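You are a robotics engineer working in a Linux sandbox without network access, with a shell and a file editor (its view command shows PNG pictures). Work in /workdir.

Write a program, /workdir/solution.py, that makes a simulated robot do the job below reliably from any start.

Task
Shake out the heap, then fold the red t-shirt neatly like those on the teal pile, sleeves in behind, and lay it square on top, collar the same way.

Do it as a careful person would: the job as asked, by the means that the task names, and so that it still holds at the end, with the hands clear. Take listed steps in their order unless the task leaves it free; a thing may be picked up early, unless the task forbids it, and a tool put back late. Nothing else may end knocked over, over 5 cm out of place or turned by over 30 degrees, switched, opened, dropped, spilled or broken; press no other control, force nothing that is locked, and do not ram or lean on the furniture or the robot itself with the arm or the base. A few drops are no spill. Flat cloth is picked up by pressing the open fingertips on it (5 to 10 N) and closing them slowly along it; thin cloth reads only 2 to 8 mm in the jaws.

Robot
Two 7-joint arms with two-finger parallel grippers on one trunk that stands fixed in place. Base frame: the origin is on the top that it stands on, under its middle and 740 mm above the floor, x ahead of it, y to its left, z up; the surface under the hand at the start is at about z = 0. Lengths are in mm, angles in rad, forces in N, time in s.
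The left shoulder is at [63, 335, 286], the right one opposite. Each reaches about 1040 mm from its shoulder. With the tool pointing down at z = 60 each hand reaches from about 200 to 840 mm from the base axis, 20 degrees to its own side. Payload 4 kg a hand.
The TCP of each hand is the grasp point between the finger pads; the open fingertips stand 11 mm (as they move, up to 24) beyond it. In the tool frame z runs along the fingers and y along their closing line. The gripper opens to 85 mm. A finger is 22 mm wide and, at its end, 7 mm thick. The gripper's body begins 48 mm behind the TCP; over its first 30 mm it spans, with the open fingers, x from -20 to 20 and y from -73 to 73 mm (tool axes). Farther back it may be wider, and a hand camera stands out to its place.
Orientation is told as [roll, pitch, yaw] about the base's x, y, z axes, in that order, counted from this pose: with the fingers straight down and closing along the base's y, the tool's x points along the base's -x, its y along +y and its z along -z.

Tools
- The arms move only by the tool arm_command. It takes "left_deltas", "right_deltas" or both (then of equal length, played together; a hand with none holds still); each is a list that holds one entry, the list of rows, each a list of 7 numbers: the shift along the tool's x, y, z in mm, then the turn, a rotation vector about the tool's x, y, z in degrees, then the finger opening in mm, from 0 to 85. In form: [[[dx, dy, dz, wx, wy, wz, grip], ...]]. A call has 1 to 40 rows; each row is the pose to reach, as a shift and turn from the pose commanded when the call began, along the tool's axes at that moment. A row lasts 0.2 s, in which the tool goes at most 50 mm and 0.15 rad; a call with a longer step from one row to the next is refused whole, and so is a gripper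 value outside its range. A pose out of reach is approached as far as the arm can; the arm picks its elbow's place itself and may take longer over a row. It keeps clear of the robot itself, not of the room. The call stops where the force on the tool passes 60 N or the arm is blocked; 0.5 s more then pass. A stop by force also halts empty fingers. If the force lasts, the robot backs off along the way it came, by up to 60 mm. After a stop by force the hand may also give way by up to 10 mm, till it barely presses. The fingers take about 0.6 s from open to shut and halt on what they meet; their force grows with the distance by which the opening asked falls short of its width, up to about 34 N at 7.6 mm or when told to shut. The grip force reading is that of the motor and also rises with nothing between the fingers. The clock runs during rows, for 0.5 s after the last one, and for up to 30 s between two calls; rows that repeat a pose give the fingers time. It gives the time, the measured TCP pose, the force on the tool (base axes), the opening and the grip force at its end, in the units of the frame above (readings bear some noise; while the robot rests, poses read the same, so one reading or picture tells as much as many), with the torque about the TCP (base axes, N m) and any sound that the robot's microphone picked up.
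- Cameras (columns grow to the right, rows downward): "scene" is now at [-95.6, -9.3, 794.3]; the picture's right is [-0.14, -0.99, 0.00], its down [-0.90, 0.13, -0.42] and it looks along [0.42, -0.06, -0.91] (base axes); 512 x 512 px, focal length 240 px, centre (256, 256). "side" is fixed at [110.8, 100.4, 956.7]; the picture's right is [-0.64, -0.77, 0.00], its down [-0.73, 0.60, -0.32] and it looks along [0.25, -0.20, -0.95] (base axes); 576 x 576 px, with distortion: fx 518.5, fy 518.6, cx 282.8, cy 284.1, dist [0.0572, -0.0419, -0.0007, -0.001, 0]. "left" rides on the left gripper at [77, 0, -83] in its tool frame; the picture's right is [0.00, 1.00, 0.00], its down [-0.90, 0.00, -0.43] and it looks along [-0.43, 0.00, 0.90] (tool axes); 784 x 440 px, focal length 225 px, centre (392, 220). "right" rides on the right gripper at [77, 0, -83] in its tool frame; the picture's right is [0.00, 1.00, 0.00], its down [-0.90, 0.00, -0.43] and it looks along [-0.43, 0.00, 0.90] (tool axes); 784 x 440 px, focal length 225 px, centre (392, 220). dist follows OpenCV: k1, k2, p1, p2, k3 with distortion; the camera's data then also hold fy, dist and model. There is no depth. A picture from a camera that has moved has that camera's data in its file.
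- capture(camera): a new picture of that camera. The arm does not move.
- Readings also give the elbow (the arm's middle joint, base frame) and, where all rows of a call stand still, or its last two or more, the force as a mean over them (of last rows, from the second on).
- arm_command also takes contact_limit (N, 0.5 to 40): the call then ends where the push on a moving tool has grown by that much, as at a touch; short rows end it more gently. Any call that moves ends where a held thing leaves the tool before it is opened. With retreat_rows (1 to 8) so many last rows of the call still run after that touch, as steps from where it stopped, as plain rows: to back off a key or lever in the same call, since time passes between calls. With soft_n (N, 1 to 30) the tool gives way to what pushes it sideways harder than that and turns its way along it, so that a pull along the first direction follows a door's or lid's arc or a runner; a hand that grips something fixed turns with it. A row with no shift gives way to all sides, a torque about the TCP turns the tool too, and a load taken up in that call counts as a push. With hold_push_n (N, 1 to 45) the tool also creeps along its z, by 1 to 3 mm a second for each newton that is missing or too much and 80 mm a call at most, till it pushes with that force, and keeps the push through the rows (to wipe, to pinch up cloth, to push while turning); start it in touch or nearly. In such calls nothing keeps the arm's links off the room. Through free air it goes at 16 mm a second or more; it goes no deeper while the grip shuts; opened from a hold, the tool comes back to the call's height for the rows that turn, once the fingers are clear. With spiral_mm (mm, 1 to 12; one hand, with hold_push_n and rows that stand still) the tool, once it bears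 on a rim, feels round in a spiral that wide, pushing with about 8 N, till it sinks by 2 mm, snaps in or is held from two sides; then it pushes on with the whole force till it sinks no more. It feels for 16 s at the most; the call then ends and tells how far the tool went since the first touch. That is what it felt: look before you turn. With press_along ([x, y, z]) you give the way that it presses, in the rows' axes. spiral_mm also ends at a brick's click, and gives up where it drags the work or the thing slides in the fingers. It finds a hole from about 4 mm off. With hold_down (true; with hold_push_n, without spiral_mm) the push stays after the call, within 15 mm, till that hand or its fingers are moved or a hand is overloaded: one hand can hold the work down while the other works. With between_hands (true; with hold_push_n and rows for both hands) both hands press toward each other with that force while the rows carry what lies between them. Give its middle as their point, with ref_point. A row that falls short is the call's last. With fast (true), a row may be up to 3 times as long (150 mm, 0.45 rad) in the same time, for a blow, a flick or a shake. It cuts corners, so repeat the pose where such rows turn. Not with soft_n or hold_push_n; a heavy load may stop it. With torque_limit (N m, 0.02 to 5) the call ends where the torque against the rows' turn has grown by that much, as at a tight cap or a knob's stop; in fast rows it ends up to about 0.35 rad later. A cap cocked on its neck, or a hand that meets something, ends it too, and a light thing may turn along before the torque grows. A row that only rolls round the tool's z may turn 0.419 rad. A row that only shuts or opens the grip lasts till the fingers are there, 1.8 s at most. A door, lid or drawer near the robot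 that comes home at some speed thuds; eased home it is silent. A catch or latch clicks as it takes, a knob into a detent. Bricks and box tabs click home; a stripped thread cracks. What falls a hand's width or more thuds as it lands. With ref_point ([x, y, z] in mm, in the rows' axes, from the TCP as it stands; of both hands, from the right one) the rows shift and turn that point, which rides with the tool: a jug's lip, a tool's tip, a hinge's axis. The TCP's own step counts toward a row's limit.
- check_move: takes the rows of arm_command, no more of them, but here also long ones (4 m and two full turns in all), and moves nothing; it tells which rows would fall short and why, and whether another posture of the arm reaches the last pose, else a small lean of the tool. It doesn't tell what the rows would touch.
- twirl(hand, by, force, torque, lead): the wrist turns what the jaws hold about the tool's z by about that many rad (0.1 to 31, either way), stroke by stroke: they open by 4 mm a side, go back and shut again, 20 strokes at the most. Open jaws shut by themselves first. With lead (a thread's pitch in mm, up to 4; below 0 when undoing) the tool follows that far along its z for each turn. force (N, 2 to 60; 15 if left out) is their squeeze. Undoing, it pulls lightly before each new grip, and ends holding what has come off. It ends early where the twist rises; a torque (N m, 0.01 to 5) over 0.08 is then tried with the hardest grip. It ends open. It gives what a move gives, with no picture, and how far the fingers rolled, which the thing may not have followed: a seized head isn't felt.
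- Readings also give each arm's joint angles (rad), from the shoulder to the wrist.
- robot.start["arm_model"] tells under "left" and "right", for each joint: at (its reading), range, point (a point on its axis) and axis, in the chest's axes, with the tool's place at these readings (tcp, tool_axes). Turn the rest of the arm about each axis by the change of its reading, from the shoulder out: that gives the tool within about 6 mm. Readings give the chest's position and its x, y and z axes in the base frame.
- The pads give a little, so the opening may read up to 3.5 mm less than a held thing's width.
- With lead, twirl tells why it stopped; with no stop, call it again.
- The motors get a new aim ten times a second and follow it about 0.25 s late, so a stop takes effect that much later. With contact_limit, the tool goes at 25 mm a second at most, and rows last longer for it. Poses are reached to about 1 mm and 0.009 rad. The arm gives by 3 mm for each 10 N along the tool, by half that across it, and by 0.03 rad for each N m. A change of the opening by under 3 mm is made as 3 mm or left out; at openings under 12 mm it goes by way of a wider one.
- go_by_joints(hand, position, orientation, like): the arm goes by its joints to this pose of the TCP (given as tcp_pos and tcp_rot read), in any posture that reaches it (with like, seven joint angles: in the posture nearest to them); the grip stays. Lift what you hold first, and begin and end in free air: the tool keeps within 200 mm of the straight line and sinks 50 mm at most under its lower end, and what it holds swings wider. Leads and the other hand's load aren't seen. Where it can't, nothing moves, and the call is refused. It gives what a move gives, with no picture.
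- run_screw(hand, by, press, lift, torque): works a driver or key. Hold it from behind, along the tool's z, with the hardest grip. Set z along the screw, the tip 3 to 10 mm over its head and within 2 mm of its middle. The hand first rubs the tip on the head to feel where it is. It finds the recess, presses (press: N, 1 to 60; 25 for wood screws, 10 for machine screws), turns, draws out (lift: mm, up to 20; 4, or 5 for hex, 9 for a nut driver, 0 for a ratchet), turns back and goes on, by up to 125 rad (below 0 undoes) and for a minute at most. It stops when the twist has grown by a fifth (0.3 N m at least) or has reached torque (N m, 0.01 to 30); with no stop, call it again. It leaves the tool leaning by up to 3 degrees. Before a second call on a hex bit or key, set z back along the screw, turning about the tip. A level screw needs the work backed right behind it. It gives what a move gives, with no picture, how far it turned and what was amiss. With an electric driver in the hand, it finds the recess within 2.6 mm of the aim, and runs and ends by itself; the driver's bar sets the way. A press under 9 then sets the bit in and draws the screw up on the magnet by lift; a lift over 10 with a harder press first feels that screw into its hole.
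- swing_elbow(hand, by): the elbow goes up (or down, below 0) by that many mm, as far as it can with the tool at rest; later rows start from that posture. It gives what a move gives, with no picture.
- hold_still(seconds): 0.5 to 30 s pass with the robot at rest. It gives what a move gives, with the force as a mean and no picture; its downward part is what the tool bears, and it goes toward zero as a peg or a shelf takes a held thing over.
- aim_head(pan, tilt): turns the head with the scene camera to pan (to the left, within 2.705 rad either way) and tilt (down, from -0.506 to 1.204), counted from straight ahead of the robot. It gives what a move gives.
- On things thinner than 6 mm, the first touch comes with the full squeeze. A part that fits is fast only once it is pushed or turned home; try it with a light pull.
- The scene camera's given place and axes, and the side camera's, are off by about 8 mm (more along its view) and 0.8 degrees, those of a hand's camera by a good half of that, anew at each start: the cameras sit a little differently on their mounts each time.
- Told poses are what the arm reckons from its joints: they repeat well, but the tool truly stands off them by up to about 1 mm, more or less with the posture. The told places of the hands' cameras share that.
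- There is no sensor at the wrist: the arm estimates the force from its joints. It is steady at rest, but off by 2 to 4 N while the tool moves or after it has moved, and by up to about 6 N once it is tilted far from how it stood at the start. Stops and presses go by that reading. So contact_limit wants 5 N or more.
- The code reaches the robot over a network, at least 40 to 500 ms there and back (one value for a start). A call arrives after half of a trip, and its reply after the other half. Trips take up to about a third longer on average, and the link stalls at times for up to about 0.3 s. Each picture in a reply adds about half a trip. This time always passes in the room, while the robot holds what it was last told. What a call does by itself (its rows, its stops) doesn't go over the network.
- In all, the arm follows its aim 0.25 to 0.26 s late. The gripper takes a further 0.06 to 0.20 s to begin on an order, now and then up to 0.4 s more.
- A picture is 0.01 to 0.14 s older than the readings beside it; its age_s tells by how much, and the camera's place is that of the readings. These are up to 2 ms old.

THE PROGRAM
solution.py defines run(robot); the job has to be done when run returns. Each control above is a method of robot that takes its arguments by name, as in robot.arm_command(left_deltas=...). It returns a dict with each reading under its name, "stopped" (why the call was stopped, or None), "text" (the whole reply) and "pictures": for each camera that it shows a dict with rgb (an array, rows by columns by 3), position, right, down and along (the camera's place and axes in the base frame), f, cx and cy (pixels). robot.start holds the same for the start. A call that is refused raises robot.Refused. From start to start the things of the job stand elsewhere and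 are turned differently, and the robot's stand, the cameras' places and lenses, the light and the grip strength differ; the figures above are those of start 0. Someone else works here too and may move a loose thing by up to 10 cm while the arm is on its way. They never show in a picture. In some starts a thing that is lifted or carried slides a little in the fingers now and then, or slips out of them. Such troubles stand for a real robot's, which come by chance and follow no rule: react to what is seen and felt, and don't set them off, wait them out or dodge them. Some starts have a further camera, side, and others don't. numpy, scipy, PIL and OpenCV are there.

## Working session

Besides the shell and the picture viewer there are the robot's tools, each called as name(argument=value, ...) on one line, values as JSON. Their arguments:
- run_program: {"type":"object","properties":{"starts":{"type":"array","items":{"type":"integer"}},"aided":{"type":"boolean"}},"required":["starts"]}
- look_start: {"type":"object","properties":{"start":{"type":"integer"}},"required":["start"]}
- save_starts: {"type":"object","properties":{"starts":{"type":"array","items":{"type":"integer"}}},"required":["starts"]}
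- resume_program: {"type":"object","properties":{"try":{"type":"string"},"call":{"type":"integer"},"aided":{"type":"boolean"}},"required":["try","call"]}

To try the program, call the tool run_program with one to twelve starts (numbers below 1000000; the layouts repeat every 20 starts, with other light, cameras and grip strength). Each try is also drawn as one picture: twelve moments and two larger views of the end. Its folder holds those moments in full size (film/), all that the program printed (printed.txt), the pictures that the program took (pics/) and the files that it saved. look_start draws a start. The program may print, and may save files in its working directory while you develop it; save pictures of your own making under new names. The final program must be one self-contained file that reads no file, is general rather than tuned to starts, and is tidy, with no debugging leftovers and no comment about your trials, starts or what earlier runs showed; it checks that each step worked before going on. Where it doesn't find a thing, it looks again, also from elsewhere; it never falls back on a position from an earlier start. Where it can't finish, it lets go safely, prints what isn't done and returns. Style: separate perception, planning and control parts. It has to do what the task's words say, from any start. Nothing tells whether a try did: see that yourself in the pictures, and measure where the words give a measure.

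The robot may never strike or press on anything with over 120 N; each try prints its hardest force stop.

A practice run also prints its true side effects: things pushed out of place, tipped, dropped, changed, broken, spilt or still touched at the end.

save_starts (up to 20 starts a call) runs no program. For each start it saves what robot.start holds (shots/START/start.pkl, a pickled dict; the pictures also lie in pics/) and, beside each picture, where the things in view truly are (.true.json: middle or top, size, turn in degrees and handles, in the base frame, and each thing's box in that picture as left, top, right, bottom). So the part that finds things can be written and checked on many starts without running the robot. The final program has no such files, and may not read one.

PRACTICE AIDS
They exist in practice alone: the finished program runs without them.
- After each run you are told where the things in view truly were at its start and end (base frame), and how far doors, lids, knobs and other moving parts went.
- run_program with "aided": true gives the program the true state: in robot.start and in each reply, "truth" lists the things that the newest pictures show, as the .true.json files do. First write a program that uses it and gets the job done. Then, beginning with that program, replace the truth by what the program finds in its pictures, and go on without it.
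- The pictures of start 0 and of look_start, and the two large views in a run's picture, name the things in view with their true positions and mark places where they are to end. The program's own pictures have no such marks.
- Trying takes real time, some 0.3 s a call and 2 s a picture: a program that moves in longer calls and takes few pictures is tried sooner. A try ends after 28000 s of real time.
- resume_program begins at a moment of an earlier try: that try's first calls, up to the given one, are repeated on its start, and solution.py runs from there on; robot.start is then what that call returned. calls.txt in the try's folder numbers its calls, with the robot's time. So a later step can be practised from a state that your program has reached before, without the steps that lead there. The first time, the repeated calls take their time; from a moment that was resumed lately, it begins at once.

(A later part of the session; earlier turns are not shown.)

```bash
cd /workdir/dev/v4; cat c_arms.py
```

```text
# ======================================================================================================================
# Planning: the arms
# ======================================================================================================================

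HANDS = ('left', 'right')
SHOULDER = {'left': np.array([62., 332., 286.]), 'right': np.array([62., -332., 286.])}
UPPER_ARM, FOREARM, HAND_LENGTH, TIP, HOVER = 421., 314., 309.5, 24., 120.
CAMERA = np.array([77., 0, -83.])
PARK = {'left': np.array([470., 470., 210., .3, 0, 0]), 'right': np.array([470., -470., 210., -.3, 0, 0])}
HAND_BALLS = np.array([(0, 0, -250, 45), (0, 0, -190, 45), (0, 0, -130, 42), (0, 0, -10, 20), (0, 35, -75, 30),
                       (0, -35, -75, 30), (77, 0, -90, 25), (55, 0, -175, 40)], float)
RADII = np.r_[[50.] * 9, [45.] * 5, HAND_BALLS[:, 3]]
SWIVELS = np.array([-1.3, -.9, -.6, -.3, 0, .3, .6, 1])
LEANS = np.array(list(itertools.product((-.6, -.45, -.3, -.2, -.1, 0, .1, .2, .3, .45, .6, .8, 1), (-.35, -.2, -.1, 0, .1, .2, .35))))
LEAN_CHANGE = 12 * ((LEANS[:, None] - LEANS) ** 2).sum(-1)

Motion = namedtuple('Motion', 'paths postures marks cost')


def stance(point, z, yaw, lean=(0, 0)):
    return np.array([point[0], point[1], z, yaw, lean[0], lean[1]], float)


def tool_pose(stances):
    flat = np.asarray(stances, float).reshape(-1, 6)
    zero = np.zeros(len(flat))
    turn = Rotation.from_rotvec(np.c_[flat[:, 5], -flat[:, 4], zero]) * Rotation.from_rotvec(np.c_[zero, zero, flat[:, 3]])
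    axes = (turn.as_matrix() * [1, -1, -1]).reshape(np.shape(stances)[:-1] + (3, 3))
    return np.asarray(stances)[..., :3] - TIP * axes[..., 2], axes


def outward(hand, stances):
    return azimuth(stances[..., :2] - SHOULDER[hand][:2])


def cover(hand, elbow, wrist, tcp, axes):
    """Spheres that cover an arm, and their distance from the robot's post and from the arm's own base."""
    shoulder, elbow, wrist = SHOULDER[hand], elbow[..., None, :], wrist[..., None, :]
    balls = np.concatenate([shoulder * [[1, 1, .3], [1, 1, .65]] + 0 * elbow,
                            shoulder + (elbow - shoulder) * np.linspace(0, 1, 7)[:, None],
                            elbow + (wrist - elbow) * np.linspace(.2, 1, 5)[:, None],
                            tcp[..., None, :] + HAND_BALLS[:, :3] @ np.swapaxes(axes, -1, -2)], -2).astype(np.float32)
    post = (norm(balls[..., :2] - [15, 0]) - RADII - 45).min(-1)
    return balls, np.minimum(post, gap(balls[..., -6:, :], balls[..., :4, :], RADII[-6:], RADII[:4]))


def arm_balls(hand, stances):
    """The spheres of an arm with its elbow straight up, and its margin to its limits in mm."""
    tcp, axes = tool_pose(stances)
    shoulder = SHOULDER[hand]
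    wrist = tcp - HAND_LENGTH * axes[..., 2]
    offset = wrist - shoulder
    span = norm(offset)
    held = np.clip(span, 120, UPPER_ARM + FOREARM - 1)
    rise = (np.arctan2(offset[..., 2], norm(offset[..., :2]))
            + np.arccos((UPPER_ARM ** 2 + held ** 2 - FOREARM ** 2) / (2 * UPPER_ARM * held)))[..., None]
    elbow = shoulder + UPPER_ARM * np.concatenate([unit(offset[..., :2]) * np.cos(rise), np.sin(rise)], -1)
    bend = np.arccos(np.clip((unit(wrist - elbow) * axes[..., 2]).sum(-1), -1, 1))
    ahead = (offset[..., :2] * unit(tcp[..., :2] - shoulder[:2])).sum(-1)
    roll = np.abs(stances[..., 3] - outward(hand, wrist))
    balls, room = cover(hand, elbow, wrist, tcp, axes)
    floor = (balls[..., -4:, 2] - RADII[-4:]).min(-1) - np.minimum(stances[..., 2], PILE_HEIGHT) + 10
    return balls, np.minimum.reduce([span - 245, 732 - span, (2.03 - bend) * 250, ahead - 100, room, floor, (3. - roll) * 100])


def gap(first, second, first_radii=RADII, second_radii=RADII):
    squares = (first ** 2).sum(-1)[..., :, None] + (second ** 2).sum(-1)[..., None, :] - 2 * first @ np.swapaxes(second, -1, -2)
    return (np.sqrt(np.abs(squares)) - (first_radii[:, None] + second_radii).astype(np.float32)).min((-1, -2))


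class Chain:
    """One arm's seven joints; its methods take stacks of postures."""

    def __init__(self, hand, start):
        model, chest = start['arm_model'][hand], np.array(start['chest position'])
        self.hand, self.zero, self.limits = hand, np.array(model['at']), np.array(model['range']).T
        self.points, self.spins = np.array(model['point']) + chest, unit(np.array(model['axis']))
        self.tcp, self.axes = model['tcp'] + chest, np.transpose(model['tool_axes'])

    def forward(self, angles):
        shape = angles.shape[:-1]
        joints = Rotation.from_rotvec((self.spins * (angles - self.zero)[..., None]).reshape(-1, 3)).as_matrix()
        turn, shift, places, ways = np.broadcast_to(np.eye(3), shape + (3, 3)), 0, [], []
        for point, spin, joint in zip(self.points, self.spins, np.moveaxis(joints.reshape(shape + (7, 3, 3)), -3, 0)):
            places.append(turn @ point + shift)
            ways.append(turn @ spin)
            turn = turn @ joint
            shift = places[-1] - turn @ point
        return turn @ self.tcp + shift, turn @ self.axes, np.stack(places, -2), np.stack(ways, -2)

    def step(self, angles, tcp, axes, free=1.):
        """The least joint motion toward a tool pose, which is how the arm itself follows its rows."""
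        reached, turned, places, ways = self.forward(angles)
        error = np.c_[(tcp - reached) / 500, Rotation.from_matrix(axes @ np.swapaxes(turned, 1, 2)).as_rotvec()]
        columns = np.concatenate([np.cross(ways, reached[:, None] - places) / 500, ways], 2) * np.reshape(free, (-1, 1))
        change = (columns @ np.linalg.solve(np.swapaxes(columns, 1, 2) @ columns + 1e-5 * np.eye(6), error[..., None]))[..., 0]
        return angles + change * np.minimum(1, .35 / (np.abs(change).max(1, keepdims=True) + 1e-9))

    def postures(self, goal, swivels=SWIVELS):
        """Elbow-up postures that reach a stance, one for each angle of the third joint."""
        tcp, axes = tool_pose(goal)
        angles = np.tile([outward(self.hand, goal) * self.spins[0, 2], .6, 0, 1.4, 0, 1.1, 0], (len(swivels), 1))
        home = self.forward(angles[0])[1]
        roll = goal[3] - outward(self.hand, goal) - wrap(azimuth(home[:, 0]) - outward(self.hand, goal))
        angles[:, 6] = roll * self.spins[6] @ self.axes[:, 2] * -1
        for share in np.clip(np.arange(-5, 13) / 8, 0, 1):
            angles[:, 2] = share * np.asarray(swivels)
            angles = self.step(angles, tcp, axes, np.arange(7) != 2)
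        return angles

    def track(self, angles, path):
        trace = []
        for tcp, axes in zip(*tool_pose(path)):
            angles = self.step(self.step(angles, tcp, axes), tcp, axes)
            trace.append(angles)
        return np.stack(trace, 1)

    def body(self, angles):
        tcp, axes, places, _ = self.forward(angles)
        balls, room = cover(self.hand, places[..., 3, :], places[..., 5, :], tcp, axes)
        slack = np.minimum(angles - self.limits[0], self.limits[1] - angles).min(-1)
        return balls, np.minimum(room, 250 * slack), tcp


class LeanChoice:
    """The ways in which one hand may lean off a path, with the cheapest smooth choice among them."""

    def __init__(self, hand, path, firmness, pinching):
        radial = heading(outward(hand, path))[:, None]
        self.options = np.repeat(path[:, None], len(LEANS), 1)
        self.options[..., 4:] += radial * LEANS[:, :1] + across(radial) * LEANS[:, 1:]
        self.balls, self.margins = arm_balls(hand, self.options)
        self.effort = firmness[:, None] * (LEANS ** 2).sum(1)
        if pinching:
            sideways = np.abs((self.options[0, :, 4:] - path[0, 4:]) @ across(heading(path[0, 3])))
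            self.effort[0] += 150 * sideways ** 2
            self.margins[0] = np.minimum(self.margins[0], 200 * np.minimum(.36 - sideways, .7 - norm(self.options[0, :, 4:])))

    def choose(self, obstacle=None):
        margins = self.margins if obstacle is None else np.minimum(self.margins, gap(self.balls, obstacle[:, None]))
        costs = self.effort + (np.maximum(40 - margins, 0) / 12) ** 2 + np.maximum(12 - margins, 0)
        total, steps = costs[0], []
        for cost in costs[1:]:
            through = total + LEAN_CHANGE
            steps.append(through.argmin(1))
            total = through.min(1) + cost
        picks = [total.argmin()]
        for step in steps[::-1]:
            picks.append(step[picks[-1]])
        chosen = (np.arange(len(costs)), picks[::-1])
        self.path, self.body = self.options[chosen], self.balls[chosen]
        self.cost, self.margin = total.min(), margins[chosen].min()
        return self


def lean_to_reach(hand, stances):
    return LeanChoice(hand, stances, np.ones(len(stances)), False).choose().path


def densify(paths, step=45., with_marks=False):
    counts = 1
    for path in paths.values():
        change = np.diff(path, axis=0)
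        length = np.maximum(norm(np.diff(tool_pose(path)[0], axis=0)), norm(change[:, :3]))
        counts = np.maximum(counts, np.ceil(np.maximum(length, norm(change[:, 3:]) * 335) / step).astype(int))
    times = np.concatenate([[0]] + [leg + np.arange(1, n + 1) / n for leg, n in enumerate(counts)])
    rows = {hand: np.stack([np.interp(times, np.arange(len(path)), column) for column in path.T], 1)
            for hand, path in paths.items()}
    return (rows, np.r_[0, np.cumsum(counts)]) if with_marks else rows


def choose_postures(chains, paths):
    """The first postures that leave the arms most room along their paths, and that room in mm."""
    paths = densify({hand: paths.get(hand, PARK[hand] + 0 * next(iter(paths.values()))) for hand in HANDS}, 60)
    firsts, bodies, margins = [], [], []
    for hand, path in paths.items():
        trace = chains[hand].track(chains[hand].postures(path[0], SWIVELS if np.ptp(path, axis=0).any() else [0.]), path)
        balls, room, tcp = chains[hand].body(trace)
        firsts.append(trace[:, 0])
        bodies.append(balls)
        margins.append(np.where(norm(tcp - tool_pose(path)[0]) < 3, room, -50).min(1))
    between = gap(bodies[0][:, None], bodies[1]).min(-1)
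    room = np.minimum(np.minimum(margins[0][:, None], margins[1]), between)
    score = np.minimum(room, 45) + .2 * np.minimum(between, 70) - 2 * (firsts[0][:, 2:3] ** 2 + firsts[1][:, 2] ** 2)
    pair = np.unravel_index(score.argmax(), score.shape)
    return {hand: first[pick] for hand, first, pick in zip(HANDS, firsts, pair)}, room[pair]


def assign_hands(chains, tracks):
    """Gives each track a hand, a way round, a lean and an elbow; the paths begin and end at hovering height."""
    rows, marks = densify(dict(enumerate(np.array(tracks, float))), 100, True)
    firmness = np.where(rows[0][:, 2] < 90, 8., 3.)
    choices = {}
    for hand, (index, path) in itertools.product(HANDS, rows.items()):
        roll = path[:, 3] - outward(hand, path)
        middle = np.floor((roll.max() + roll.min()) / 2 / PI)
        choices[hand, index] = [LeanChoice(hand, path - [0, 0, 0, PI * flips, 0, 0], firmness, True).choose()
                                for flips in (middle, middle + 1) if np.abs(roll - PI * flips).max() < 3.1]
    teams = [(sum(arm.cost for arm in team), order, team)
             for order in itertools.permutations(HANDS, len(rows))
             for team in itertools.product(*(choices[hand, index] for index, hand in enumerate(order)))]
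    best = Motion(None, None, None, np.inf)
    for bound, order, team in sorted(teams, key=lambda item: item[0]):
        if bound >= best.cost:
            break
        for arm in team:
            arm.choose()
        if len(team) == 2 and gap(team[0].body, team[1].body).min() < 40:
            for turn in (0, 1, 0, 1):
                team[turn].choose(team[1 - turn].body)
        cost = sum(arm.cost + .05 * np.abs(arm.path[:, 3] - outward(hand, arm.path)).max() for hand, arm in zip(order, team))
        if cost < min(best.cost, 400):
            paths = {hand: np.vstack([hover(arm.path[0]), arm.path, hover(arm.path[-1])]) for hand, arm in zip(order, team)}
            postures, margin = choose_postures(chains, paths)
            cost += (max(30 - margin, 0) / 4) ** 2
            if margin > -5 and cost < best.cost:
                best = Motion(paths, postures, marks + 1, cost)
    return best


def hover(spot):
    return np.r_[spot[:2], max(spot[2] + 60, HOVER), spot[3:]]


def plan_travel(chains, now, goals):
    """The order in which the arms go from their postures to the goals, by way of their parking places if need be."""
    left, right = (('left', 'goal'),), (('right', 'goal'),)
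    park_left, park_right = (('left', 'park'),), (('right', 'park'),)
    places = {hand: {'goal': goals[hand], 'park': (PARK[hand], chains[hand].postures(PARK[hand], [0.])[0])} for hand in HANDS}
    options = []
    for stages in (left + right, right + left, park_right + left + right, park_left + right + left,
                   park_left + park_right + left + right, park_right + park_left + right + left):
        at, moves, margin = dict(now), [], 30.
        for hand, name in stages:
            goal, angles = places[hand][name]
            if np.abs(angles - at[hand]).max() > .05:
                other = HANDS[hand == 'left']
                gaps = gap(chains[hand].body(np.linspace(at[hand], angles, 16))[0], chains[other].body(at[other])[0])
                if gaps.min() < min(gaps[0], gaps[-1]) - 3:
                    margin = min(margin, gaps.min())
                moves.append((hand, goal, angles))
                at[hand] = angles
        options.append((margin - 3 * len(moves), moves))
    return [moves for _, moves in sorted(options, key=lambda option: -option[0])]


def viewpoint(centre, height):
    """The hand and the stance that best put a hand's camera at a height above a point."""
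    options = {}
    for hand in HANDS:
        yaw = outward(hand, centre)
        goal = stance(centre, 0, yaw, .2 * heading(yaw))
        tcp, axes = tool_pose(goal)
        goal[:3] += np.r_[centre, height] - tcp - axes @ CAMERA
        options[hand] = LeanChoice(hand, goal[None], np.full(1, 5.), False).choose()
    hand = min(HANDS, key=lambda name: options[name].cost + norm(centre - SHOULDER[name][:2]) / 1e3)
    return hand, options[hand].path[0]
```

```bash
cd /workdir/dev/v4; cat d_gestures.py
```

```text
# ======================================================================================================================
# Planning: the gestures
# ======================================================================================================================

SPOTS = np.array(list(itertools.product(np.arange(200., 660., 20.), np.arange(-400., 420., 20.), np.radians(np.arange(0, 360, 15)))))
ROBOT_FEET = np.array([(35., 0.), (60., 330.), (60., -330.)])
SLIDE_PROFILE = np.array([(0, 56), (25, 70), (70, 102), (130, 127), (190, 112), (250, 85), (330, 70)], float)
FOLD_LOSS = 8.

Gesture = namedtuple('Gesture', 'name tracks centre angle opening thickness shake_at cost', defaults=(35., 7., None, 0.))
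Plan = namedtuple('Plan', 'gesture motion cost')


def carry(grips, goals, turn, trail, hang, yaws, lead, drag, end_lean):
    """Tracks that lift cloth till it hangs free and lay it down again, so that it trails from the goals."""
    start, end = grips.mean(0), goals.mean(0)
    lifted, above = start + lead * hang / 2, end + trail * (hang + drag)
    steps = [(start, 0, 0, 0), (start + (lifted - start) * .3, .4 * hang, 0, 0), (lifted, .9 * hang, .15, 0),
             ((lifted + above) / 2, hang + 20, .6, 0), (above, hang + 20, 1, 0),
             (end + trail * (.85 * hang + .7 * drag), .82 * hang, 1, 0),
             (end + trail * (.5 * hang + .4 * drag), .4 * hang + 5, 1, .4),
             (end + trail * .18 * hang, .06 * hang + 14, 1, 1), (end, 14, 1, 1)]
    firsts, lasts = local(np.r_[start, 0], grips), local(np.r_[end, turn], goals)
    return np.array([[stance(place((*middle, turn * share), first + (last - first) * share), z, yaw + turn * share,
                             trail * end_lean * lean) for middle, z, share, lean in steps]
                     for first, last, yaw in zip(firsts, lasts, yaws)])


def turn_over(grips, goals, yaws, end_heights, rise, end_lean):
    """Tracks that turn a part of the cloth over like a page."""
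    return np.array([[stance(grip + way * (1 - np.cos(phase)) / 2, (rise * norm(way) / 2 + 8) * np.sin(phase) + z * phase / PI,
                             yaw, -unit(way) * end_lean * phase / PI) for phase in np.linspace(0, PI, 9)]
                     for grip, way, yaw, z in zip(grips, goals - grips, yaws, end_heights)])


def slide_route(start, end):
    """The frames that a bundle's leading edge passes, so that the rest trails straight when it reaches the pile."""
    aside, along = local(end, start[:2])
    if along > -SLIDE_PROFILE[-1, 0] and abs(aside) < 40 - along / 3:
        return np.array([start, np.r_[end[:2], start[2] + wrap(end[2] - start[2])]])
    pivot, gate = place(start, (0, -70)), place(end, (0, -320))
    way = start[2] + wrap(azimuth(gate - pivot) - start[2])
    last, run = way + wrap(end[2] - way), heading(way) * min(70, norm(gate - pivot) / 2.2)
    leaving = [shifted(np.r_[pivot + run * share, start[2] + (way - start[2]) * share], (0, 80)) for share in (.33, .66, 1)]
    arriving = [shifted(np.r_[gate - run * (1 - share), way + (last - way) * share], (0, 75)) for share in (0, .5, 1)]
    return np.array([start, *leaving, *arriving, np.r_[end[:2], last]])


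def strain(hand, points):
    """A rough cost of pinching at points with a hand."""
    reach, other = norm(points - SHOULDER[hand][:2]), norm(points - SHOULDER[hand][:2] * [1, -1])
    excess = np.maximum([(290 - reach) / 20, (reach - 680) / 25, (200 - norm(points)) / 15, (200 - other) / 15], 0)
    return ((reach - 470) / 180) ** 2 + (excess ** 2).sum(0)


def pair_strain(*pairs):
    """A rough cost of taking two pinches through several pairs of points."""
    def cost(left, right):
        return strain('left', left) + strain('right', right) + (np.maximum(right[..., 1] - left[..., 1] - 40, 0) / 40) ** 2
    return np.minimum(*(sum(cost(pair[..., first, :], pair[..., 1 - first, :]) for pair in pairs) for first in (0, 1)))


def rectangle(half_width, first, last):
    return np.array([(half_width, first), (half_width, last), (-half_width, last), (-half_width, first)], float)


def model_sheet(frame, corners):
    return Sheet(place(frame, even_steps(np.vstack([corners, corners[:1]]), CELL)), frame)


class Planner:
    """Chooses where to pinch the shirt and where to lay it."""

    def __init__(self, chains, table, pile):
        self.chains, self.table, self.pile = chains, table, pile

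    def room(self, points):
        feet = norm(points[..., None, :] - ROBOT_FEET).min(-1) - 70
        return np.minimum.reduce([-self.table.distance(points), self.pile.distance(points), feet])

    def crowding(self, points, margin=25.):
        return ((np.maximum(margin - self.room(points), 0) / 4) ** 2).mean(-1)

    def ground(self, points):
        return np.where(self.pile.distance(points) < 0, PILE_HEIGHT, 0.)

    def spots(self, footprint, grips, goals, later_pairs, count):
        """The best frames for laying cloth with a footprint, unlike one another, each with a rough cost."""
        frames = SPOTS[self.room(SPOTS[:, :2]) > 40] - 0.
        middle = (footprint.min(0) + footprint.max(0)) / 2
        frames[:, :2] = place(frames, -middle)
        rim = even_steps(np.vstack([footprint, footprint[:1]]), 50)
        costs = self.crowding(place(frames[:, None], np.vstack([rim, (rim[::3] + middle) / 2])))
        costs += pair_strain(place(frames[:, None], goals), *grips)
        costs += sum(pair_strain(place(frames[:, None], pair)) for pair in later_pairs)
        centres, found = place(frames, middle), []
        for _ in range(count):
            best = costs.argmin()
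            found.append((costs[best], frames[best]))
            costs[(norm(centres - centres[best]) < 110) & (np.abs(wrap(frames[:, 2] - frames[best, 2])) < .5)] = np.inf
        return found

    def plan(self, gesture):
        tracks = gesture.tracks.copy()
        grips = tracks[:, 0, :2]
        if (self.table.distance(grips) > -12).any() or (np.abs(self.pile.distance(grips)) < 28).any():
            return Plan(gesture, None, np.inf)
        tracks[:, 0, 2] = self.ground(grips)
        withdrawn = tracks[:, -1:].copy()
        withdrawn[..., :3] -= 40 * tool_pose(withdrawn)[1][..., 2]
        motion = assign_hands(self.chains, np.concatenate([tracks, withdrawn], 1))
        return Plan(gesture, motion, motion.cost + gesture.cost)

    def cheapest(self, gestures, sequel=lambda gesture: ()):
        """The plan for the gesture that costs least together with the steps that are to follow it, or None."""
        best, least = None, np.inf
        for gesture in sorted(gestures, key=lambda option: option.cost):
            if gesture.cost + 3 >= least:
                break
            plan = self.plan(gesture)
            total = plan.cost
            for options in sequel(gesture):
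                if total < least:
                    later = self.cheapest(options)
                    total += min(later.cost, 500) if later else 500
            if total < least:
                best, least = plan, total
        return best

    def drawings(self, grip, yaw):
        """Lifting the shirt by one point, shaking it and laying it down at its full length."""
        line = np.array([(0, -250), (0, 250)], float)
        for cost, frame in self.spots(rectangle(60, -260, 270), (), line, (), 6):
            top = place(frame, (0, -200))
            track = [stance(grip, 0, yaw), stance(grip + (top - grip) * .25, 200, yaw)]
            track += [stance(place(frame, (0, along)), z, yaw) for along, z in ((-200, 510), (-160, 450), (30, 190), (200, 45), (260, 14))]
            yield Gesture('draw', np.array([track]), frame[:2], frame[2], shake_at=2, cost=cost)

    def layings(self, name, grips, angle, yaws, hang, faces=(1,), spread=185., lead=.6):
        """Lifting the shirt by two points, shaking it and laying it down, with the other face up where a face is -1."""
        half = norm(grips[0] - grips[1]) / 2 + 2
        footprint = np.array([(max(half + 20, spread), -30), (spread, hang), (-spread, hang), (-max(half + 20, spread), -30)])
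        later = np.array([[(130, hang - 30), (-130, hang - 30)], [(0, 20), (0, hang - 20)]])
        for face in faces:
            goals = np.array([(face * half, 0), (-face * half, 0)])
            for cost, frame in self.spots(footprint, (grips,), goals, later, 8 // len(faces)):
                turn = wrap(frame[2] + PI * (face < 0) - angle)
                tracks = carry(grips, place(frame, goals), turn, heading(frame[2]), hang, yaws, heading(angle) * lead, 10, .5)
                yield Gesture(name, tracks, place(frame, (0, hang / 2)), frame[2], shake_at=4, cost=cost)

    def by_ends(self, shape, inset):
        grips, yaws = map(np.array, zip(*(shape.step_inside(tip, inset) for tip in shape.ends())))
        return self.layings('stretch', grips, azimuth(grips[0] - grips[1]) - PI / 2, yaws, 290, (1, -1), 120, 0)

    def by_corners(self, shape, inset):
        """By the corner that lies farthest from the line between its ends, and by the end that is its neighbour."""
        ends, corners = shape.ends(), shape.corners()
        apex = corners[np.abs((corners - ends[0]) @ across(ends[1] - ends[0])).argmax()]
        grips = np.array([shape.step_inside(tip, inset)[0] for tip in (apex, ends[np.abs(norm(ends - apex) - 330).argmin()])])
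        if across(grips[1] - grips[0]) @ (shape.centre - grips[0]) < 0:
            grips = grips[::-1]
        angle = azimuth(across(grips[1] - grips[0]))
        return self.layings('corners', grips, angle, [angle + PI / 2] * 2, 440)

    def by_shoulders(self, shape, collar, inset):
        sheet = Sheet(shape.outline, collar)
        grips = np.array([(a, sheet.top(a) + inset - 2) for a in SIDES * 128])
        if grips[:, 1].max() > 110 or min(sheet.rim[:, 0].max(), -sheet.rim[:, 0].min()) < 140:
            return []
        return self.layings('spread', place(collar, grips), collar[2], collar[2] - SIDES * .35, 440 - grips[:, 1].mean())

    def by_hem(self, shape, hem, inset):
        sheet = Sheet(shape.outline, hem)
        grips = place(hem, [(a, sheet.top(a) + inset - 2) for a in (side * (sheet.side(side, 20, 70) - 24) for side in SIDES)])
        name, face = ('turn', -1) if shape.emblem is None else ('hem', 1)
        return self.layings(name, grips, hem[2], [hem[2] + PI / 2] * 2, 425, (face,))

    def opening_moves(self, shape, history, inset):
        """The kinds of gesture that may open the shirt further, the most promising first."""
        names = [None, None] + [gesture.name for gesture in history]
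        share, collar, hem = shape.area / SHIRT_AREA, shape.collar(), shape.hem()
        if names[-1] == 'draw' and norm(np.subtract(*shape.ends())) > 340:
            yield self.by_ends(shape, inset)
        if share > .45 and 'draw' in names[-7:]:
            if hem is not None and (names[-1] == 'spread' or (share > .8 and shape.emblem is None)):
                yield self.by_hem(shape, hem, inset)
            if collar is not None and names[-2:] != ['spread'] * 2:
                yield self.by_shoulders(shape, collar, inset)
            if hem is not None and names[-1] not in ('hem', 'turn'):
                yield self.by_hem(shape, hem, inset)
            if names[-3:].count('corners') < 2:
                yield self.by_corners(shape, inset)
        tips = shape.corners()
        if names[-1] == 'draw':
            tips = tips[np.argsort(-norm(tips - history[-1].tracks[0, -1, :2]))]
        elif collar is not None:
            yield self.drawings(place(collar, (0, 14 + inset)), collar[2] + PI / 2)
        for tip in tips:
            yield self.drawings(*shape.step_inside(tip, inset + 4))

    def open_further(self, shape, history, misses):
        fallback = None
        for gestures in self.opening_moves(shape, history, 16 + 6 * misses):
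            plan = self.cheapest(gestures)
            if plan and plan.motion.cost < (25 if plan.gesture.name == 'draw' else 150):
                return plan
            fallback = min(filter(None, (fallback, plan)), key=lambda option: option.cost, default=None)
        return fallback

    def fold_first_side(self, sheet):
        """Lifts the shirt along one side's fold and lays it down on its face, so that this side falls on its back."""
        half, length, gestures, sequels = FOLDED_WIDTH / 2, sheet.length, [], {}
        for side in SIDES:
            a = side * (half + FOLD_LOSS)
            points = np.array([(a, sheet.top(a) + 22), (a, sheet.bottom(a) - 20)])
            grips, goals = place(sheet.frame, points), points * [-1, 1] + [(0, -2), (0, 2)]
            footprint = np.array([(-half, 0), (-half, length), (158, length), (158, 195), (205, 190), (240, 110), (140, 35)]) * [side, 1]
            later = np.array([[(225, 125), (143, length - 20)], [(70, 35), (-70, 35)], [(70, length - 25), (-70, length - 25)]]) * [side, 1]
            for cost, frame in self.spots(footprint, (grips,), goals, later, 10):
                tracks = carry(grips, place(frame, goals), wrap(frame[2] - sheet.angle), side * across(heading(frame[2])), 345,
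                               [sheet.angle] * 2, -side * across(heading(sheet.angle)) * .1, 30, .6)
                gestures.append(Gesture('first side', tracks, place(frame, (side * 60, length / 2)), frame[2], cost=cost))
                sequels[id(gestures[-1])] = (frame, footprint)
        return self.cheapest(gestures, lambda gesture: self.later_steps(*sequels[id(gesture)]))

    def later_steps(self, frame, footprint):
        strip = model_sheet(frame, rectangle(FOLDED_WIDTH / 2, 0, SHIRT_LENGTH - 10))
        yield self.slides(model_sheet(shifted(frame, (0, SHIRT_LENGTH), PI), rectangle(FOLDED_WIDTH / 2, 0, FOLDED_LENGTH)))
        yield self.second_side_folds(model_sheet(frame, footprint))
        yield self.cross_folds(strip)

    def second_side_folds(self, sheet):
        """Turns the sleeve and the hem's corner of the other side over onto the back."""
        side, angle = sheet.wider_side(), sheet.angle
        sleeve = sheet.rim[(sheet.rim[:, 1] > 60) & (sheet.rim[:, 1] < 215)] * [side, 1]
        upper = sleeve[(sleeve @ [1, -.3]).argmax()]
        cuff = sleeve[sleeve[:, 0] > upper[0] - 65]
        along = unit(cuff[(cuff @ [1, 1.2]).argmax()] - upper + [0, 1])
        corner = sheet.side(side, -70, -20) - 14
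        grips = np.array([upper + along * 24 + across(along) * 10, (corner, sheet.bottom(side * (corner - 11)) - 18)])
        folds = FOLDED_WIDTH + FOLD_LOSS - np.array([sheet.side(-side, 100, 160), sheet.side(-side, -80, -25)])
        goals = np.c_[2 * folds - grips[:, 0] + [22, 8], grips[:, 1]]
        tracks = turn_over(place(sheet.frame, grips * [side, 1]), place(sheet.frame, goals * [side, 1]),
                           [angle + side * .5, angle], [20, 12], .75, .6)
        return [Gesture('second side', tracks, sheet.centre, angle, opening=28.)]

    def cross_folds(self, sheet):
        """Turns the collar half over onto the hem half."""
        offsets = SIDES * (sheet.width(45, 80) / 2 - 21)
        grips = np.array([(a, sheet.top(a) + 19) for a in offsets + sheet.middle(45, 80)])
        goals = np.c_[grips[:, 0] - sheet.middle(45, 110) + sheet.middle(-90, -25), 2 * FOLDED_LENGTH + 2 - grips[:, 1]]
        tracks = turn_over(place(sheet.frame, grips), place(sheet.frame, goals), [sheet.angle + PI / 2] * 2, [28, 28], .8, .5)
        return [Gesture('cross fold', tracks, place(sheet.frame, (0, sheet.length * .76)), sheet.angle + PI, 40., 8.)]

    def slides(self, sheet):
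        """Draws the bundle by one long edge over the table and up onto the pile."""
        for side in SIDES:
            points = np.array([(side * (sheet.edge(side, level - 12, level + 12).max() - 10), level) for level in (66, sheet.length - 28)])
            grips, middle = place(sheet.frame, points), points.mean(0)
            start = shifted(sheet.frame, middle, side * PI / 2)
            route = slide_route(start, shifted(self.pile.frame, middle - [side * 7, sheet.length / 2], side * PI / 2))
            remaining = np.r_[0, np.cumsum(norm(np.diff(route[::-1, :2], axis=0)))]
            marks = np.unique(np.r_[remaining, SLIDE_PROFILE[SLIDE_PROFILE[:, 0] < min(remaining[-1] - 10, 200), 0]])[::-1]
            frames = np.stack([np.interp(marks, remaining, column) for column in route[::-1].T], 1)
            heights = np.interp(marks, *SLIDE_PROFILE.T)
            heights[0] = self.ground(start[:2]) + 42
            tracks = np.array([[stance(place(frame, grip), z, frame[2] - side * PI / 2, -.1 * heading(frame[2]) * (z > 0))
                                for frame, z in zip([start, *frames], [0, *heights])] for grip in local(start, grips)])
            swept = place(frames[marks > 240, None], rectangle(sheet.length / 2, -160, -20)).reshape(-1, 2)
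            cost = (self.crowding(swept, 5) if len(swept) else 0) + 4 * np.abs(np.diff(frames[:, 2])).sum() ** 2
            yield Gesture('stack', tracks, self.pile.frame[:2], self.pile.frame[2], 45., 14., cost=cost)

    def fold_second_side(self, sheet):
        return self.cheapest(self.second_side_folds(sheet))

    def fold_across(self, sheet):
        return self.cheapest(self.cross_folds(sheet))

    def stack(self, sheet):
        return self.cheapest(self.slides(sheet))
```

```bash
cd /workdir/dev/v4; cat e_control.py f_task.py; cat mock.py off.py
```

```text
# ======================================================================================================================
# Control
# ======================================================================================================================

DOWN = np.diag([-1., 1., -1.])
UP = np.array([0, 0, 1., 0, 0, 0])
PINCH_FORCE, LEAST_THICKNESS = 7., .6


class Arms:
    """Moves the arms, and raises Trouble where a move or a pinch fails."""

    def __init__(self, robot):
        self.robot, self.state = robot, robot.start
        self.chains = {hand: Chain(hand, robot.start) for hand in HANDS}
        self.opening = {hand: min(85., self.state[hand + '_grip_width']) for hand in HANDS}
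        self.at = {hand: self.measured_stance(hand) for hand in HANDS}

    def measured(self, hand):
        turn = Rotation.from_euler('xyz', self.state[hand + '_tcp_rot']).as_matrix()
        return np.array(self.state[hand + '_tcp_pos'], float), turn @ DOWN

    def measured_stance(self, hand):
        tcp, axes = self.measured(hand)
        fingers = axes[:, 2]
        lean = unit(fingers[:2]) * np.arccos(np.clip(-fingers[2], -1, 1))
        yaw = azimuth(Rotation.from_rotvec([-lean[1], lean[0], 0]).apply(axes[:, 0]))
        tip = tcp + TIP * fingers
        return np.r_[tip, outward(hand, tip) + wrap(yaw - outward(hand, tip)), lean]

    def halt(self, hands):
        self.at.update({hand: self.measured_stance(hand) for hand in hands})
        raise Trouble(self.state['stopped'] or 'a hand fell short of its aim')

    def go_by_joints(self, hand, goal, angles):
        tcp, axes = tool_pose(goal)
        self.state = self.robot.go_by_joints(hand=hand, position=tcp.tolist(), like=angles.tolist(),
                                             orientation=Rotation.from_matrix(axes @ DOWN).as_euler('xyz').tolist())
        self.at[hand] = goal.copy()
        if self.state['stopped'] or norm(self.measured(hand)[0] - tcp) > 15:
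            self.halt([hand])

    def travel(self, goals, postures=None):
        """Takes the named hands to their stances through free air and parks the others."""
        goals = {**PARK, **goals}
        postures = postures or {hand: self.chains[hand].postures(goals[hand], [0.])[0] for hand in HANDS}
        for attempt in range(6):
            now = {hand: np.array(self.state[hand + '_joint angles']) for hand in HANDS}
            try:
                for move in plan_travel(self.chains, now, {hand: (goals[hand], postures[hand]) for hand in HANDS})[attempt]:
                    self.go_by_joints(*move)
                return
            except self.robot.Refused:
                continue
        raise Trouble('the arms found no clear way')

    def send(self, rows, opening=None, **options):
        """Plays rows of stances, in as many calls as it takes."""
        count = len(next(iter(rows.values())))
        openings = {hand: np.broadcast_to(self.opening[hand] if opening is None else opening, count) for hand in rows}
        for first in range(0, count, 40):
            part, deltas = slice(first, first + 40), {}
            for hand, path in rows.items():
                (tcp, axes), (base, base_axes) = tool_pose(path[part]), tool_pose(self.at[hand])
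                turns = np.degrees(Rotation.from_matrix(base_axes.T @ axes).as_rotvec())
                deltas[hand + '_deltas'] = [np.c_[(tcp - base) @ base_axes, turns, openings[hand][part]].tolist()]
            try:
                self.state = self.robot.arm_command(**deltas, **options)
            except self.robot.Refused as refusal:
                raise Trouble(str(refusal))
            astray = bool(self.state['stopped']) or 'out of reach' in self.state['text']
            for hand, path in rows.items():
                self.at[hand], self.opening[hand] = path[part][-1].copy(), float(openings[hand][part][-1])
                (tcp, axes), (aim, aim_axes) = self.measured(hand), tool_pose(self.at[hand])
                if 'hold_push_n' in options:
                    self.at[hand][:3] += aim_axes[:, 2] * ((tcp - aim) @ aim_axes[:, 2] + 2)
                elif norm(tcp - aim) > 15 or Rotation.from_matrix(axes.T @ aim_axes).magnitude() > .1:
                    astray = True
                elif norm(np.array(self.state[hand + '_wrist_force'])) < 4:
                    self.at[hand][:3] += (tcp - aim) / 2
            if astray:
                self.halt(rows)

    def follow(self, paths, step=45., **options):
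        rows = densify({hand: np.vstack([self.at[hand], path]) for hand, path in paths.items()}, step)
        self.send({hand: path[1:] for hand, path in rows.items()}, **options)

    def stay(self, hands, openings, **options):
        self.send({hand: np.array([self.at[hand]] * len(openings)) for hand in hands}, openings, **options)

    def check_hold(self, hands):
        if any(self.state[hand + '_grip_width'] < LEAST_THICKNESS for hand in hands):
            raise Trouble('the fingers hold no cloth')

    def pinch(self, spots, opening, thickness):
        """Presses the open fingertips on the cloth and closes them along it."""
        self.follow({hand: [spot + thickness * UP] for hand, spot in spots.items()}, 30, opening=opening)
        self.stay(spots, [opening] * 2, hold_push_n=PINCH_FORCE)
        self.stay(spots, [opening, 0], hold_push_n=PINCH_FORCE)
        self.send({hand: self.at[hand] + np.outer([4, 5, 6], UP) for hand in spots})
        self.check_hold(spots)

    def perform(self, plan):
        gesture, (paths, postures, marks, _) = plan.gesture, plan.motion
        pause, last = marks[gesture.shake_at or 0], marks[-2]
        self.travel({hand: path[0] for hand, path in paths.items()}, postures)
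        self.pinch({hand: path[1] for hand, path in paths.items()}, gesture.opening, gesture.thickness)
        if gesture.shake_at:
            self.follow({hand: path[2:pause + 1] for hand, path in paths.items()})
            swing = np.r_[unit(sum(path[last, :2] - path[pause, :2] for path in paths.values())), 0, 0, 0, 0]
            self.send({hand: path[pause] + np.outer([60, -10, 60, -10, 60, 0, 0], swing) for hand, path in paths.items()}, fast=True)
            self.check_hold(paths)
        self.follow({hand: path[pause + 1:last + 1] for hand, path in paths.items()})
        self.send({hand: path[last] + np.outer([0, 0, .3, 1], path[-2] - path[last]) for hand, path in paths.items()},
                  max(32., gesture.opening - 4))
        self.follow({hand: path[-1:] for hand, path in paths.items()})

    def let_go(self, ground):
        """Lowers what the hands hold, opens them and lifts them clear."""
        def lower(hand):
            now = self.at[hand]
            if self.opening[hand] == 0 and self.state[hand + '_grip_width'] > LEAST_THICKNESS and now[2] > ground(now[:2]) + 45:
                return lean_to_reach(hand, stance(now, ground(now[:2]) + 40, now[3])[None])
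            return now[None]

        for step in (lambda: self.follow({hand: lower(hand) for hand in HANDS}),
                     lambda: self.stay(HANDS, [40] * 3),
                     lambda: self.follow({hand: [self.at[hand] + max(0, 150 - self.at[hand][2]) * UP] for hand in HANDS})):
            try:
                step()
            except Trouble:
                continue

    def photograph(self, centre, height):
        """A picture from a hand's camera straight above a point."""
        hand, goal = viewpoint(centre, height)
        self.travel({hand: goal})
        self.stay([hand], [85] * 2)
        return self.robot.capture(camera=hand)['pictures'][hand]


# ======================================================================================================================
# The job
# ======================================================================================================================

ROUNDS, SHAKES, ATTEMPTS = 4, 14, 3
LOOKOUTS = np.array([(400., 0.), (380., 330.), (380., -330.)])
ALIGNMENT = 20.


class Job:
    def __init__(self, robot):
        self.robot, self.arms = robot, Arms(robot)
        self.table = self.planner = self.shirt = None
        self.undone = 'the shirt and the pile have not been found'

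    def look_for(self, thing, centre, height, level):
        """Looks from above, and again from elsewhere, till all of a thing is seen: (its shape, the view)."""
        lookouts, found = list(LOOKOUTS), None
        for attempt in range(6):
            if centre is None and not lookouts:
                break
            centre = lookouts.pop(0) if centre is None else centre
            try:
                view = View(self.arms.photograph(centre, min(height + 50 * attempt, 560)), level, self.table)
            except Trouble:
                self.arms.let_go(lambda point: PILE_HEIGHT)
                centre = None
                continue
            shape = thing(view)
            if shape:
                found = shape, view
                if attempt > 2 or not shape.cut_off and norm(shape.centre - centre) < 100:
                    break
            centre = shape and shape.centre
        if not found:
            raise Trouble(f'the {thing.__name__} is nowhere to be seen')
        return found

    def look_at_shirt(self, centre, height=510., level=4.):
        self.shirt, view = self.look_for(View.shirt, centre, height, level)
        return view

    def look_at_pile(self, centre):
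        shape, _ = self.look_for(View.pile, centre, 380., 30.)
        return as_pile(shape), shape.centre

    def survey(self):
        """Finds the table, the pile and the heap."""
        picture = self.robot.start['pictures']['scene']
        scene = View(picture, 0.)
        self.table = find_table(scene)
        if self.table.size.min() < 600:
            self.arms.travel({})
            self.robot.aim_head(pan=0, tilt=1.1)
            picture = self.robot.capture(camera='scene')['pictures']['scene']
            scene = View(picture, 0.)
            self.table = find_table(scene)
        glimpse = View(picture, 20., self.table)
        heap, teal = glimpse.shirt(), glimpse.pile()
        centre = teal and teal.centre
        for offset in ((0, 0), (60, 0), (0, -60 * np.sign(centre[1] if teal else 1))):
            pile, centre = self.look_at_pile(centre if centre is None else centre + offset)
            if pile:
                break
        else:
            raise Trouble('the collar of the pile cannot be made out')
        self.table = find_table(scene, self.look_at_shirt(heap and heap.centre))
        self.planner = Planner(self.arms.chains, self.table, pile)

    def attempt(self, plan):
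        """Carries out a plan, and lets go if it fails."""
        if plan is None:
            raise Trouble('the hands cannot reach the shirt')
        try:
            self.arms.perform(plan)
            return True
        except Trouble:
            self.arms.let_go(self.planner.ground)
            return False

    def shake_out(self):
        self.undone = 'the shirt is not shaken out, folded or laid on the pile'
        history, misses = [], 0
        for _ in range(SHAKES):
            plan = self.planner.open_further(self.shirt, history, misses)
            done = self.attempt(plan)
            self.look_at_shirt(plan.gesture.centre if done else self.shirt.centre)
            misses = 0 if done else misses + 1
            if done or misses > 2:
                history, misses = history + [plan.gesture], 0
            sheet = as_flat(self.shirt)
            if sheet and plan.gesture.name != 'turn':
                return sheet
        raise Trouble('the shirt does not lie flat')

    def fold(self, sheet, planning, before, after, height=510., level=4.):
        """Makes one fold and checks it; tries again as long as the shirt lies as it did before."""
        for _ in range(ATTEMPTS):
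            plan = planning(sheet)
            done = self.attempt(plan)
            self.look_at_shirt(plan.gesture.centre if done else sheet.centre, height, level)
            folded = after(self.shirt, plan.gesture.angle)
            if folded:
                return folded
            sheet = before(self.shirt, sheet.angle)
            if not sheet:
                break
        raise Trouble('a fold did not come out neat')

    def stack(self, bundle):
        self.undone = 'the folded shirt does not lie square on the pile'
        for _ in range(ATTEMPTS):
            if self.planner.pile.distance(self.shirt.outline).min() > 0:
                self.planner.pile = self.look_at_pile(self.planner.pile.frame[:2])[0] or self.planner.pile
            pile = self.planner.pile
            if self.attempt(self.planner.stack(bundle)):
                self.look_at_shirt(pile.frame[:2], 440., PILE_HEIGHT + 15)
                bundle = as_bundle(self.shirt, pile.frame[2])
                if bundle and misalignment(bundle, pile) < ALIGNMENT:
                    return
            else:
                self.look_at_shirt(bundle.centre, 400., 15.)
                bundle = as_bundle(self.shirt, bundle.angle)
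            if not bundle:
                break
        raise Trouble('the shirt did not stay neat and square')

    def fold_and_stack(self):
        sheet = self.shake_out()
        self.undone = 'the shirt is not folded neatly or laid on the pile'
        sheet = self.fold(sheet, self.planner.fold_first_side, as_flat, as_half)
        sheet = self.fold(sheet, self.planner.fold_second_side, as_half, as_strip)
        self.stack(self.fold(sheet, self.planner.fold_across, as_strip, as_bundle, 400., 15.))

    def carry_out(self):
        self.survey()
        for remaining in reversed(range(ROUNDS)):
            try:
                return self.fold_and_stack()
            except Trouble:
                if not remaining:
                    raise


def run(robot):
    job = Job(robot)
    try:
        job.carry_out()
        print('The red t-shirt lies folded on the pile.')
    except Trouble as trouble:
        job.arms.let_go(lambda point: PILE_HEIGHT)
        print(f'Not done: {job.undone} ({trouble}).')
import sys,os,pickle,glob,json,time,numpy as np,cv2
sys.path[:0]=['/workdir/dev/v4','/workdir/dev']
import built as B
from built import *
np.set_printoptions(suppress=True,linewidth=200,precision=2)
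n=int(sys.argv[1]);sys.path.append('/workdir/dev/v3');from piles import PILES
R0=np.diag([-1.,1,-1])
def ori(r=0,p=0,y=0): return Rotation.from_euler('xyz',[r,p,y]).as_matrix()@R0
def rpy(R): return [float(a) for a in Rotation.from_matrix(R@R0).as_euler('xyz')]
H=[(0,14),(30,10),(53,0),(63,14),(90,26),(140,40),(240,110),(205,190),(158,175),(158,430)]
FLAT=np.array(H+[(-a,d) for a,d in H[:0:-1]],float)
def clip(P,lo,hi,L=999): return np.c_[np.clip(P[:,0],lo,hi),np.minimum(P[:,1],L)]
class M:
    class Refused(Exception): pass
    def __init__(s):
        s.start=pickle.load(open(f'/workdir/shots/{n}/start.pkl','rb'));s.st=dict(s.start);s._n=1;s.st['text']='';s.st['stopped']=None
        T=json.load(open(f'/workdir/shots/{n}/pics/000_scene.true.json'))['things'];s.table=find_table(View(s.start['pictures']['scene'],0.))
        t=([t for t in T if 'neck' not in t and t['centre'][2]>25]+[dict(centre=PILES.get(n,(345,420,90))[:2],yaw=PILES.get(n,(0,0,90))[2])])[0];s.pile=shifted(np.r_[t['centre'][:2],np.radians(t['yaw']-90)],(0,-108))
        s.shape=np.array([t for t in T if 'neck' in t][0]['corners'])[:,:2];s.em=None;s.rows=0;s.joints=0
    def aim_head(s,**k): return s.st
    def go_by_joints(s,hand,position,orientation,like):
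        s.joints+=1;s.st=dict(s.st);s.st[hand+'_tcp_pos']=position;s.st[hand+'_tcp_rot']=orientation;s.st[hand+'_joint angles']=like;return s.st
    def arm_command(s,**k):
        s.st=dict(s.st)
        for h in('left','right'):
            if h+'_deltas' in k:
                r=np.array(k[h+'_deltas'][0]);d=np.diff(np.vstack([np.zeros(7),r]),axis=0);Rr=Rotation.from_rotvec(np.radians(np.vstack([np.zeros(3),r[:,3:6]])))
                f=3 if k.get('fast') else 1
                assert np.linalg.norm(d[:,:3],axis=1).max()<=50*f and (Rr[:-1].inv()*Rr[1:]).magnitude().max()<=.15*f,(d,)
                Q=ori(*s.st[h+'_tcp_rot']);p0=np.array(s.st[h+'_tcp_pos']);s.st[h+'_tcp_pos']=(p0+Q@r[-1,:3]).tolist();s.st[h+'_tcp_rot']=rpy(Q@Rr[-1].as_matrix())
                q=np.array([s.st[h+'_joint angles']]);c=Chain(h,s.start)
                for row,R in zip(r,Rr[1:]):
                    for _ in range(2): q=c.step(q,p0+Q@row[:3],Q@R.as_matrix())
                s.st[h+'_joint angles']=q[0].tolist();s.st[h+'_grip_width']=max(3.,r[-1,6])
        s.rows+=len(r)
        return s.st
    def capture(s,camera):
        if camera=='scene': return s.start
        im=np.zeros((1600,1600,3),np.uint8);im[:]=(120,90,60)
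        px=lambda P:np.round(np.stack([800-P[:,1],1100-P[:,0]],-1)).astype(np.int32)
        cv2.fillPoly(im,[px(place(s.table.frame,rectangle(s.table.size[0]/2,-s.table.size[1]/2,s.table.size[1]/2)))],(200,200,200))
        cv2.fillPoly(im,[px(place(s.pile,clip(FLAT,-90,90,216)))],(40,140,140))
        cv2.fillPoly(im,[px(s.shape)],(200,70,60))
        if s.em is not None: cv2.circle(im,px(s.em[None])[0].tolist(),33,(240,200,40),-1)
        return {'pictures':{camera:dict(rgb=im,position=np.array([300,0,1e5]),right=np.array([0,-1.,0]),down=np.array([-1.,0,0]),along=np.array([0,0,-1.]),f=1e5,cx=800,cy=800)}}
m=M();old=B.Arms.perform;t0=time.process_time()
def perform(self,plan):
    global t0
    g=plan.gesture;r0,j0=m.rows,m.joints;t=time.process_time()-t0;old(self,plan);t0=time.process_time()
    print('%-12s cpu %4.1f cost %5.0f motion %5.0f hands %-10s centre %s angle %4.0f rows %d joints %d'%(g.name,t,plan.cost,plan.motion.cost,''.join(h[0] for h in plan.motion.paths),g.centre.round(),np.degrees(wrap(g.angle)),m.rows-r0,m.joints-j0))
    f=np.r_[g.centre,g.angle];m.em=None
    if g.name=='draw': m.shape=place(f,[(0,260),(60,0),(0,-220),(-50,0)])
    elif g.name=='stretch': m.shape=place(f,[(240,-145),(0,150),(-240,-145)])
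    elif g.name=='corners': m.shape=place(shifted(f,(0,-220)),clip(FLAT,-170,170,350))
    elif g.name=='spread': f=shifted(f,(0,-215));m.shape=place(f,FLAT);m.em=place(f,(0,150))
    elif g.name=='first side':
        side=np.sign(local(f,g.tracks[:,-1,:2].mean(0))[0])*-1;m.f=f=shifted(f,(-side*60,-215));m.shape=place(f,clip(FLAT,-92,999)*[side,1])
    elif g.name=='second side': m.shape=place(m.f,clip(FLAT,-92,92))
    elif g.name=='cross fold': f=shifted(m.f,(0,430),PI);m.shape=place(f,clip(FLAT,-92,92,215));m.em=place(f,(0,145))
    elif g.name=='stack': f=m.pile;m.shape=place(f,clip(FLAT,-92,92,215));m.em=place(f,(0,145))
    if g.name not in('draw','stretch','corners'): pass
    cv2.polylines(pic,[px(m.shape)],True,(0,0,255),1)
    for tr in g.tracks:
        if g.name in('first side','stack','second side','cross fold'): cv2.polylines(pic,[px(tr)],False,{'f':(255,0,0),'s':(0,160,0),'c':(0,0,0)}[g.name[0]],1)
px=lambda P:np.round(np.stack([800-P[:,1],950-P[:,0]],-1)/3).astype(np.int32)
pic=cv2.resize(m.capture('left')['pictures']['left']['rgb'][150:1250,:,::-1],None,fx=1/3,fy=1/3)
B.Arms.perform=perform
B.ROUNDS=1
print('START',n,m.table.frame,m.table.size,m.pile)
B.run(m)
cv2.imwrite(f'/workdir/tmp/mock{n}.png',pic)
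import sys,pickle,glob,re,time
sys.path[:0]=['/workdir/dev/v4','/workdir/dev']
from built import *
np.set_printoptions(suppress=True,linewidth=220,precision=2)
def state(run,n,k):
    fs=sorted(glob.glob(f'/workdir/runs/{run}_start{n}/s*.pkl'),key=lambda s:int(re.search(r's(\d+).pkl',s)[1]))
    if isinstance(k,str): st=[s for s in (pickle.load(open(f,'rb')) for f in fs) if s['tag']==k][-1]
    else: st=pickle.load(open(fs[k-1 if k>0 else k],'rb'))
    start=pickle.load(open(f'/workdir/shots/{int(n)%20}/start.pkl','rb'));table=Box(*st['table'])
    pl=Planner({h:Chain(h,start) for h in HANDS},table,Box(*st['pile'])) if st['pile'] else None
    return st,View(st['pic'],st['level'],table).shirt(),pl
```

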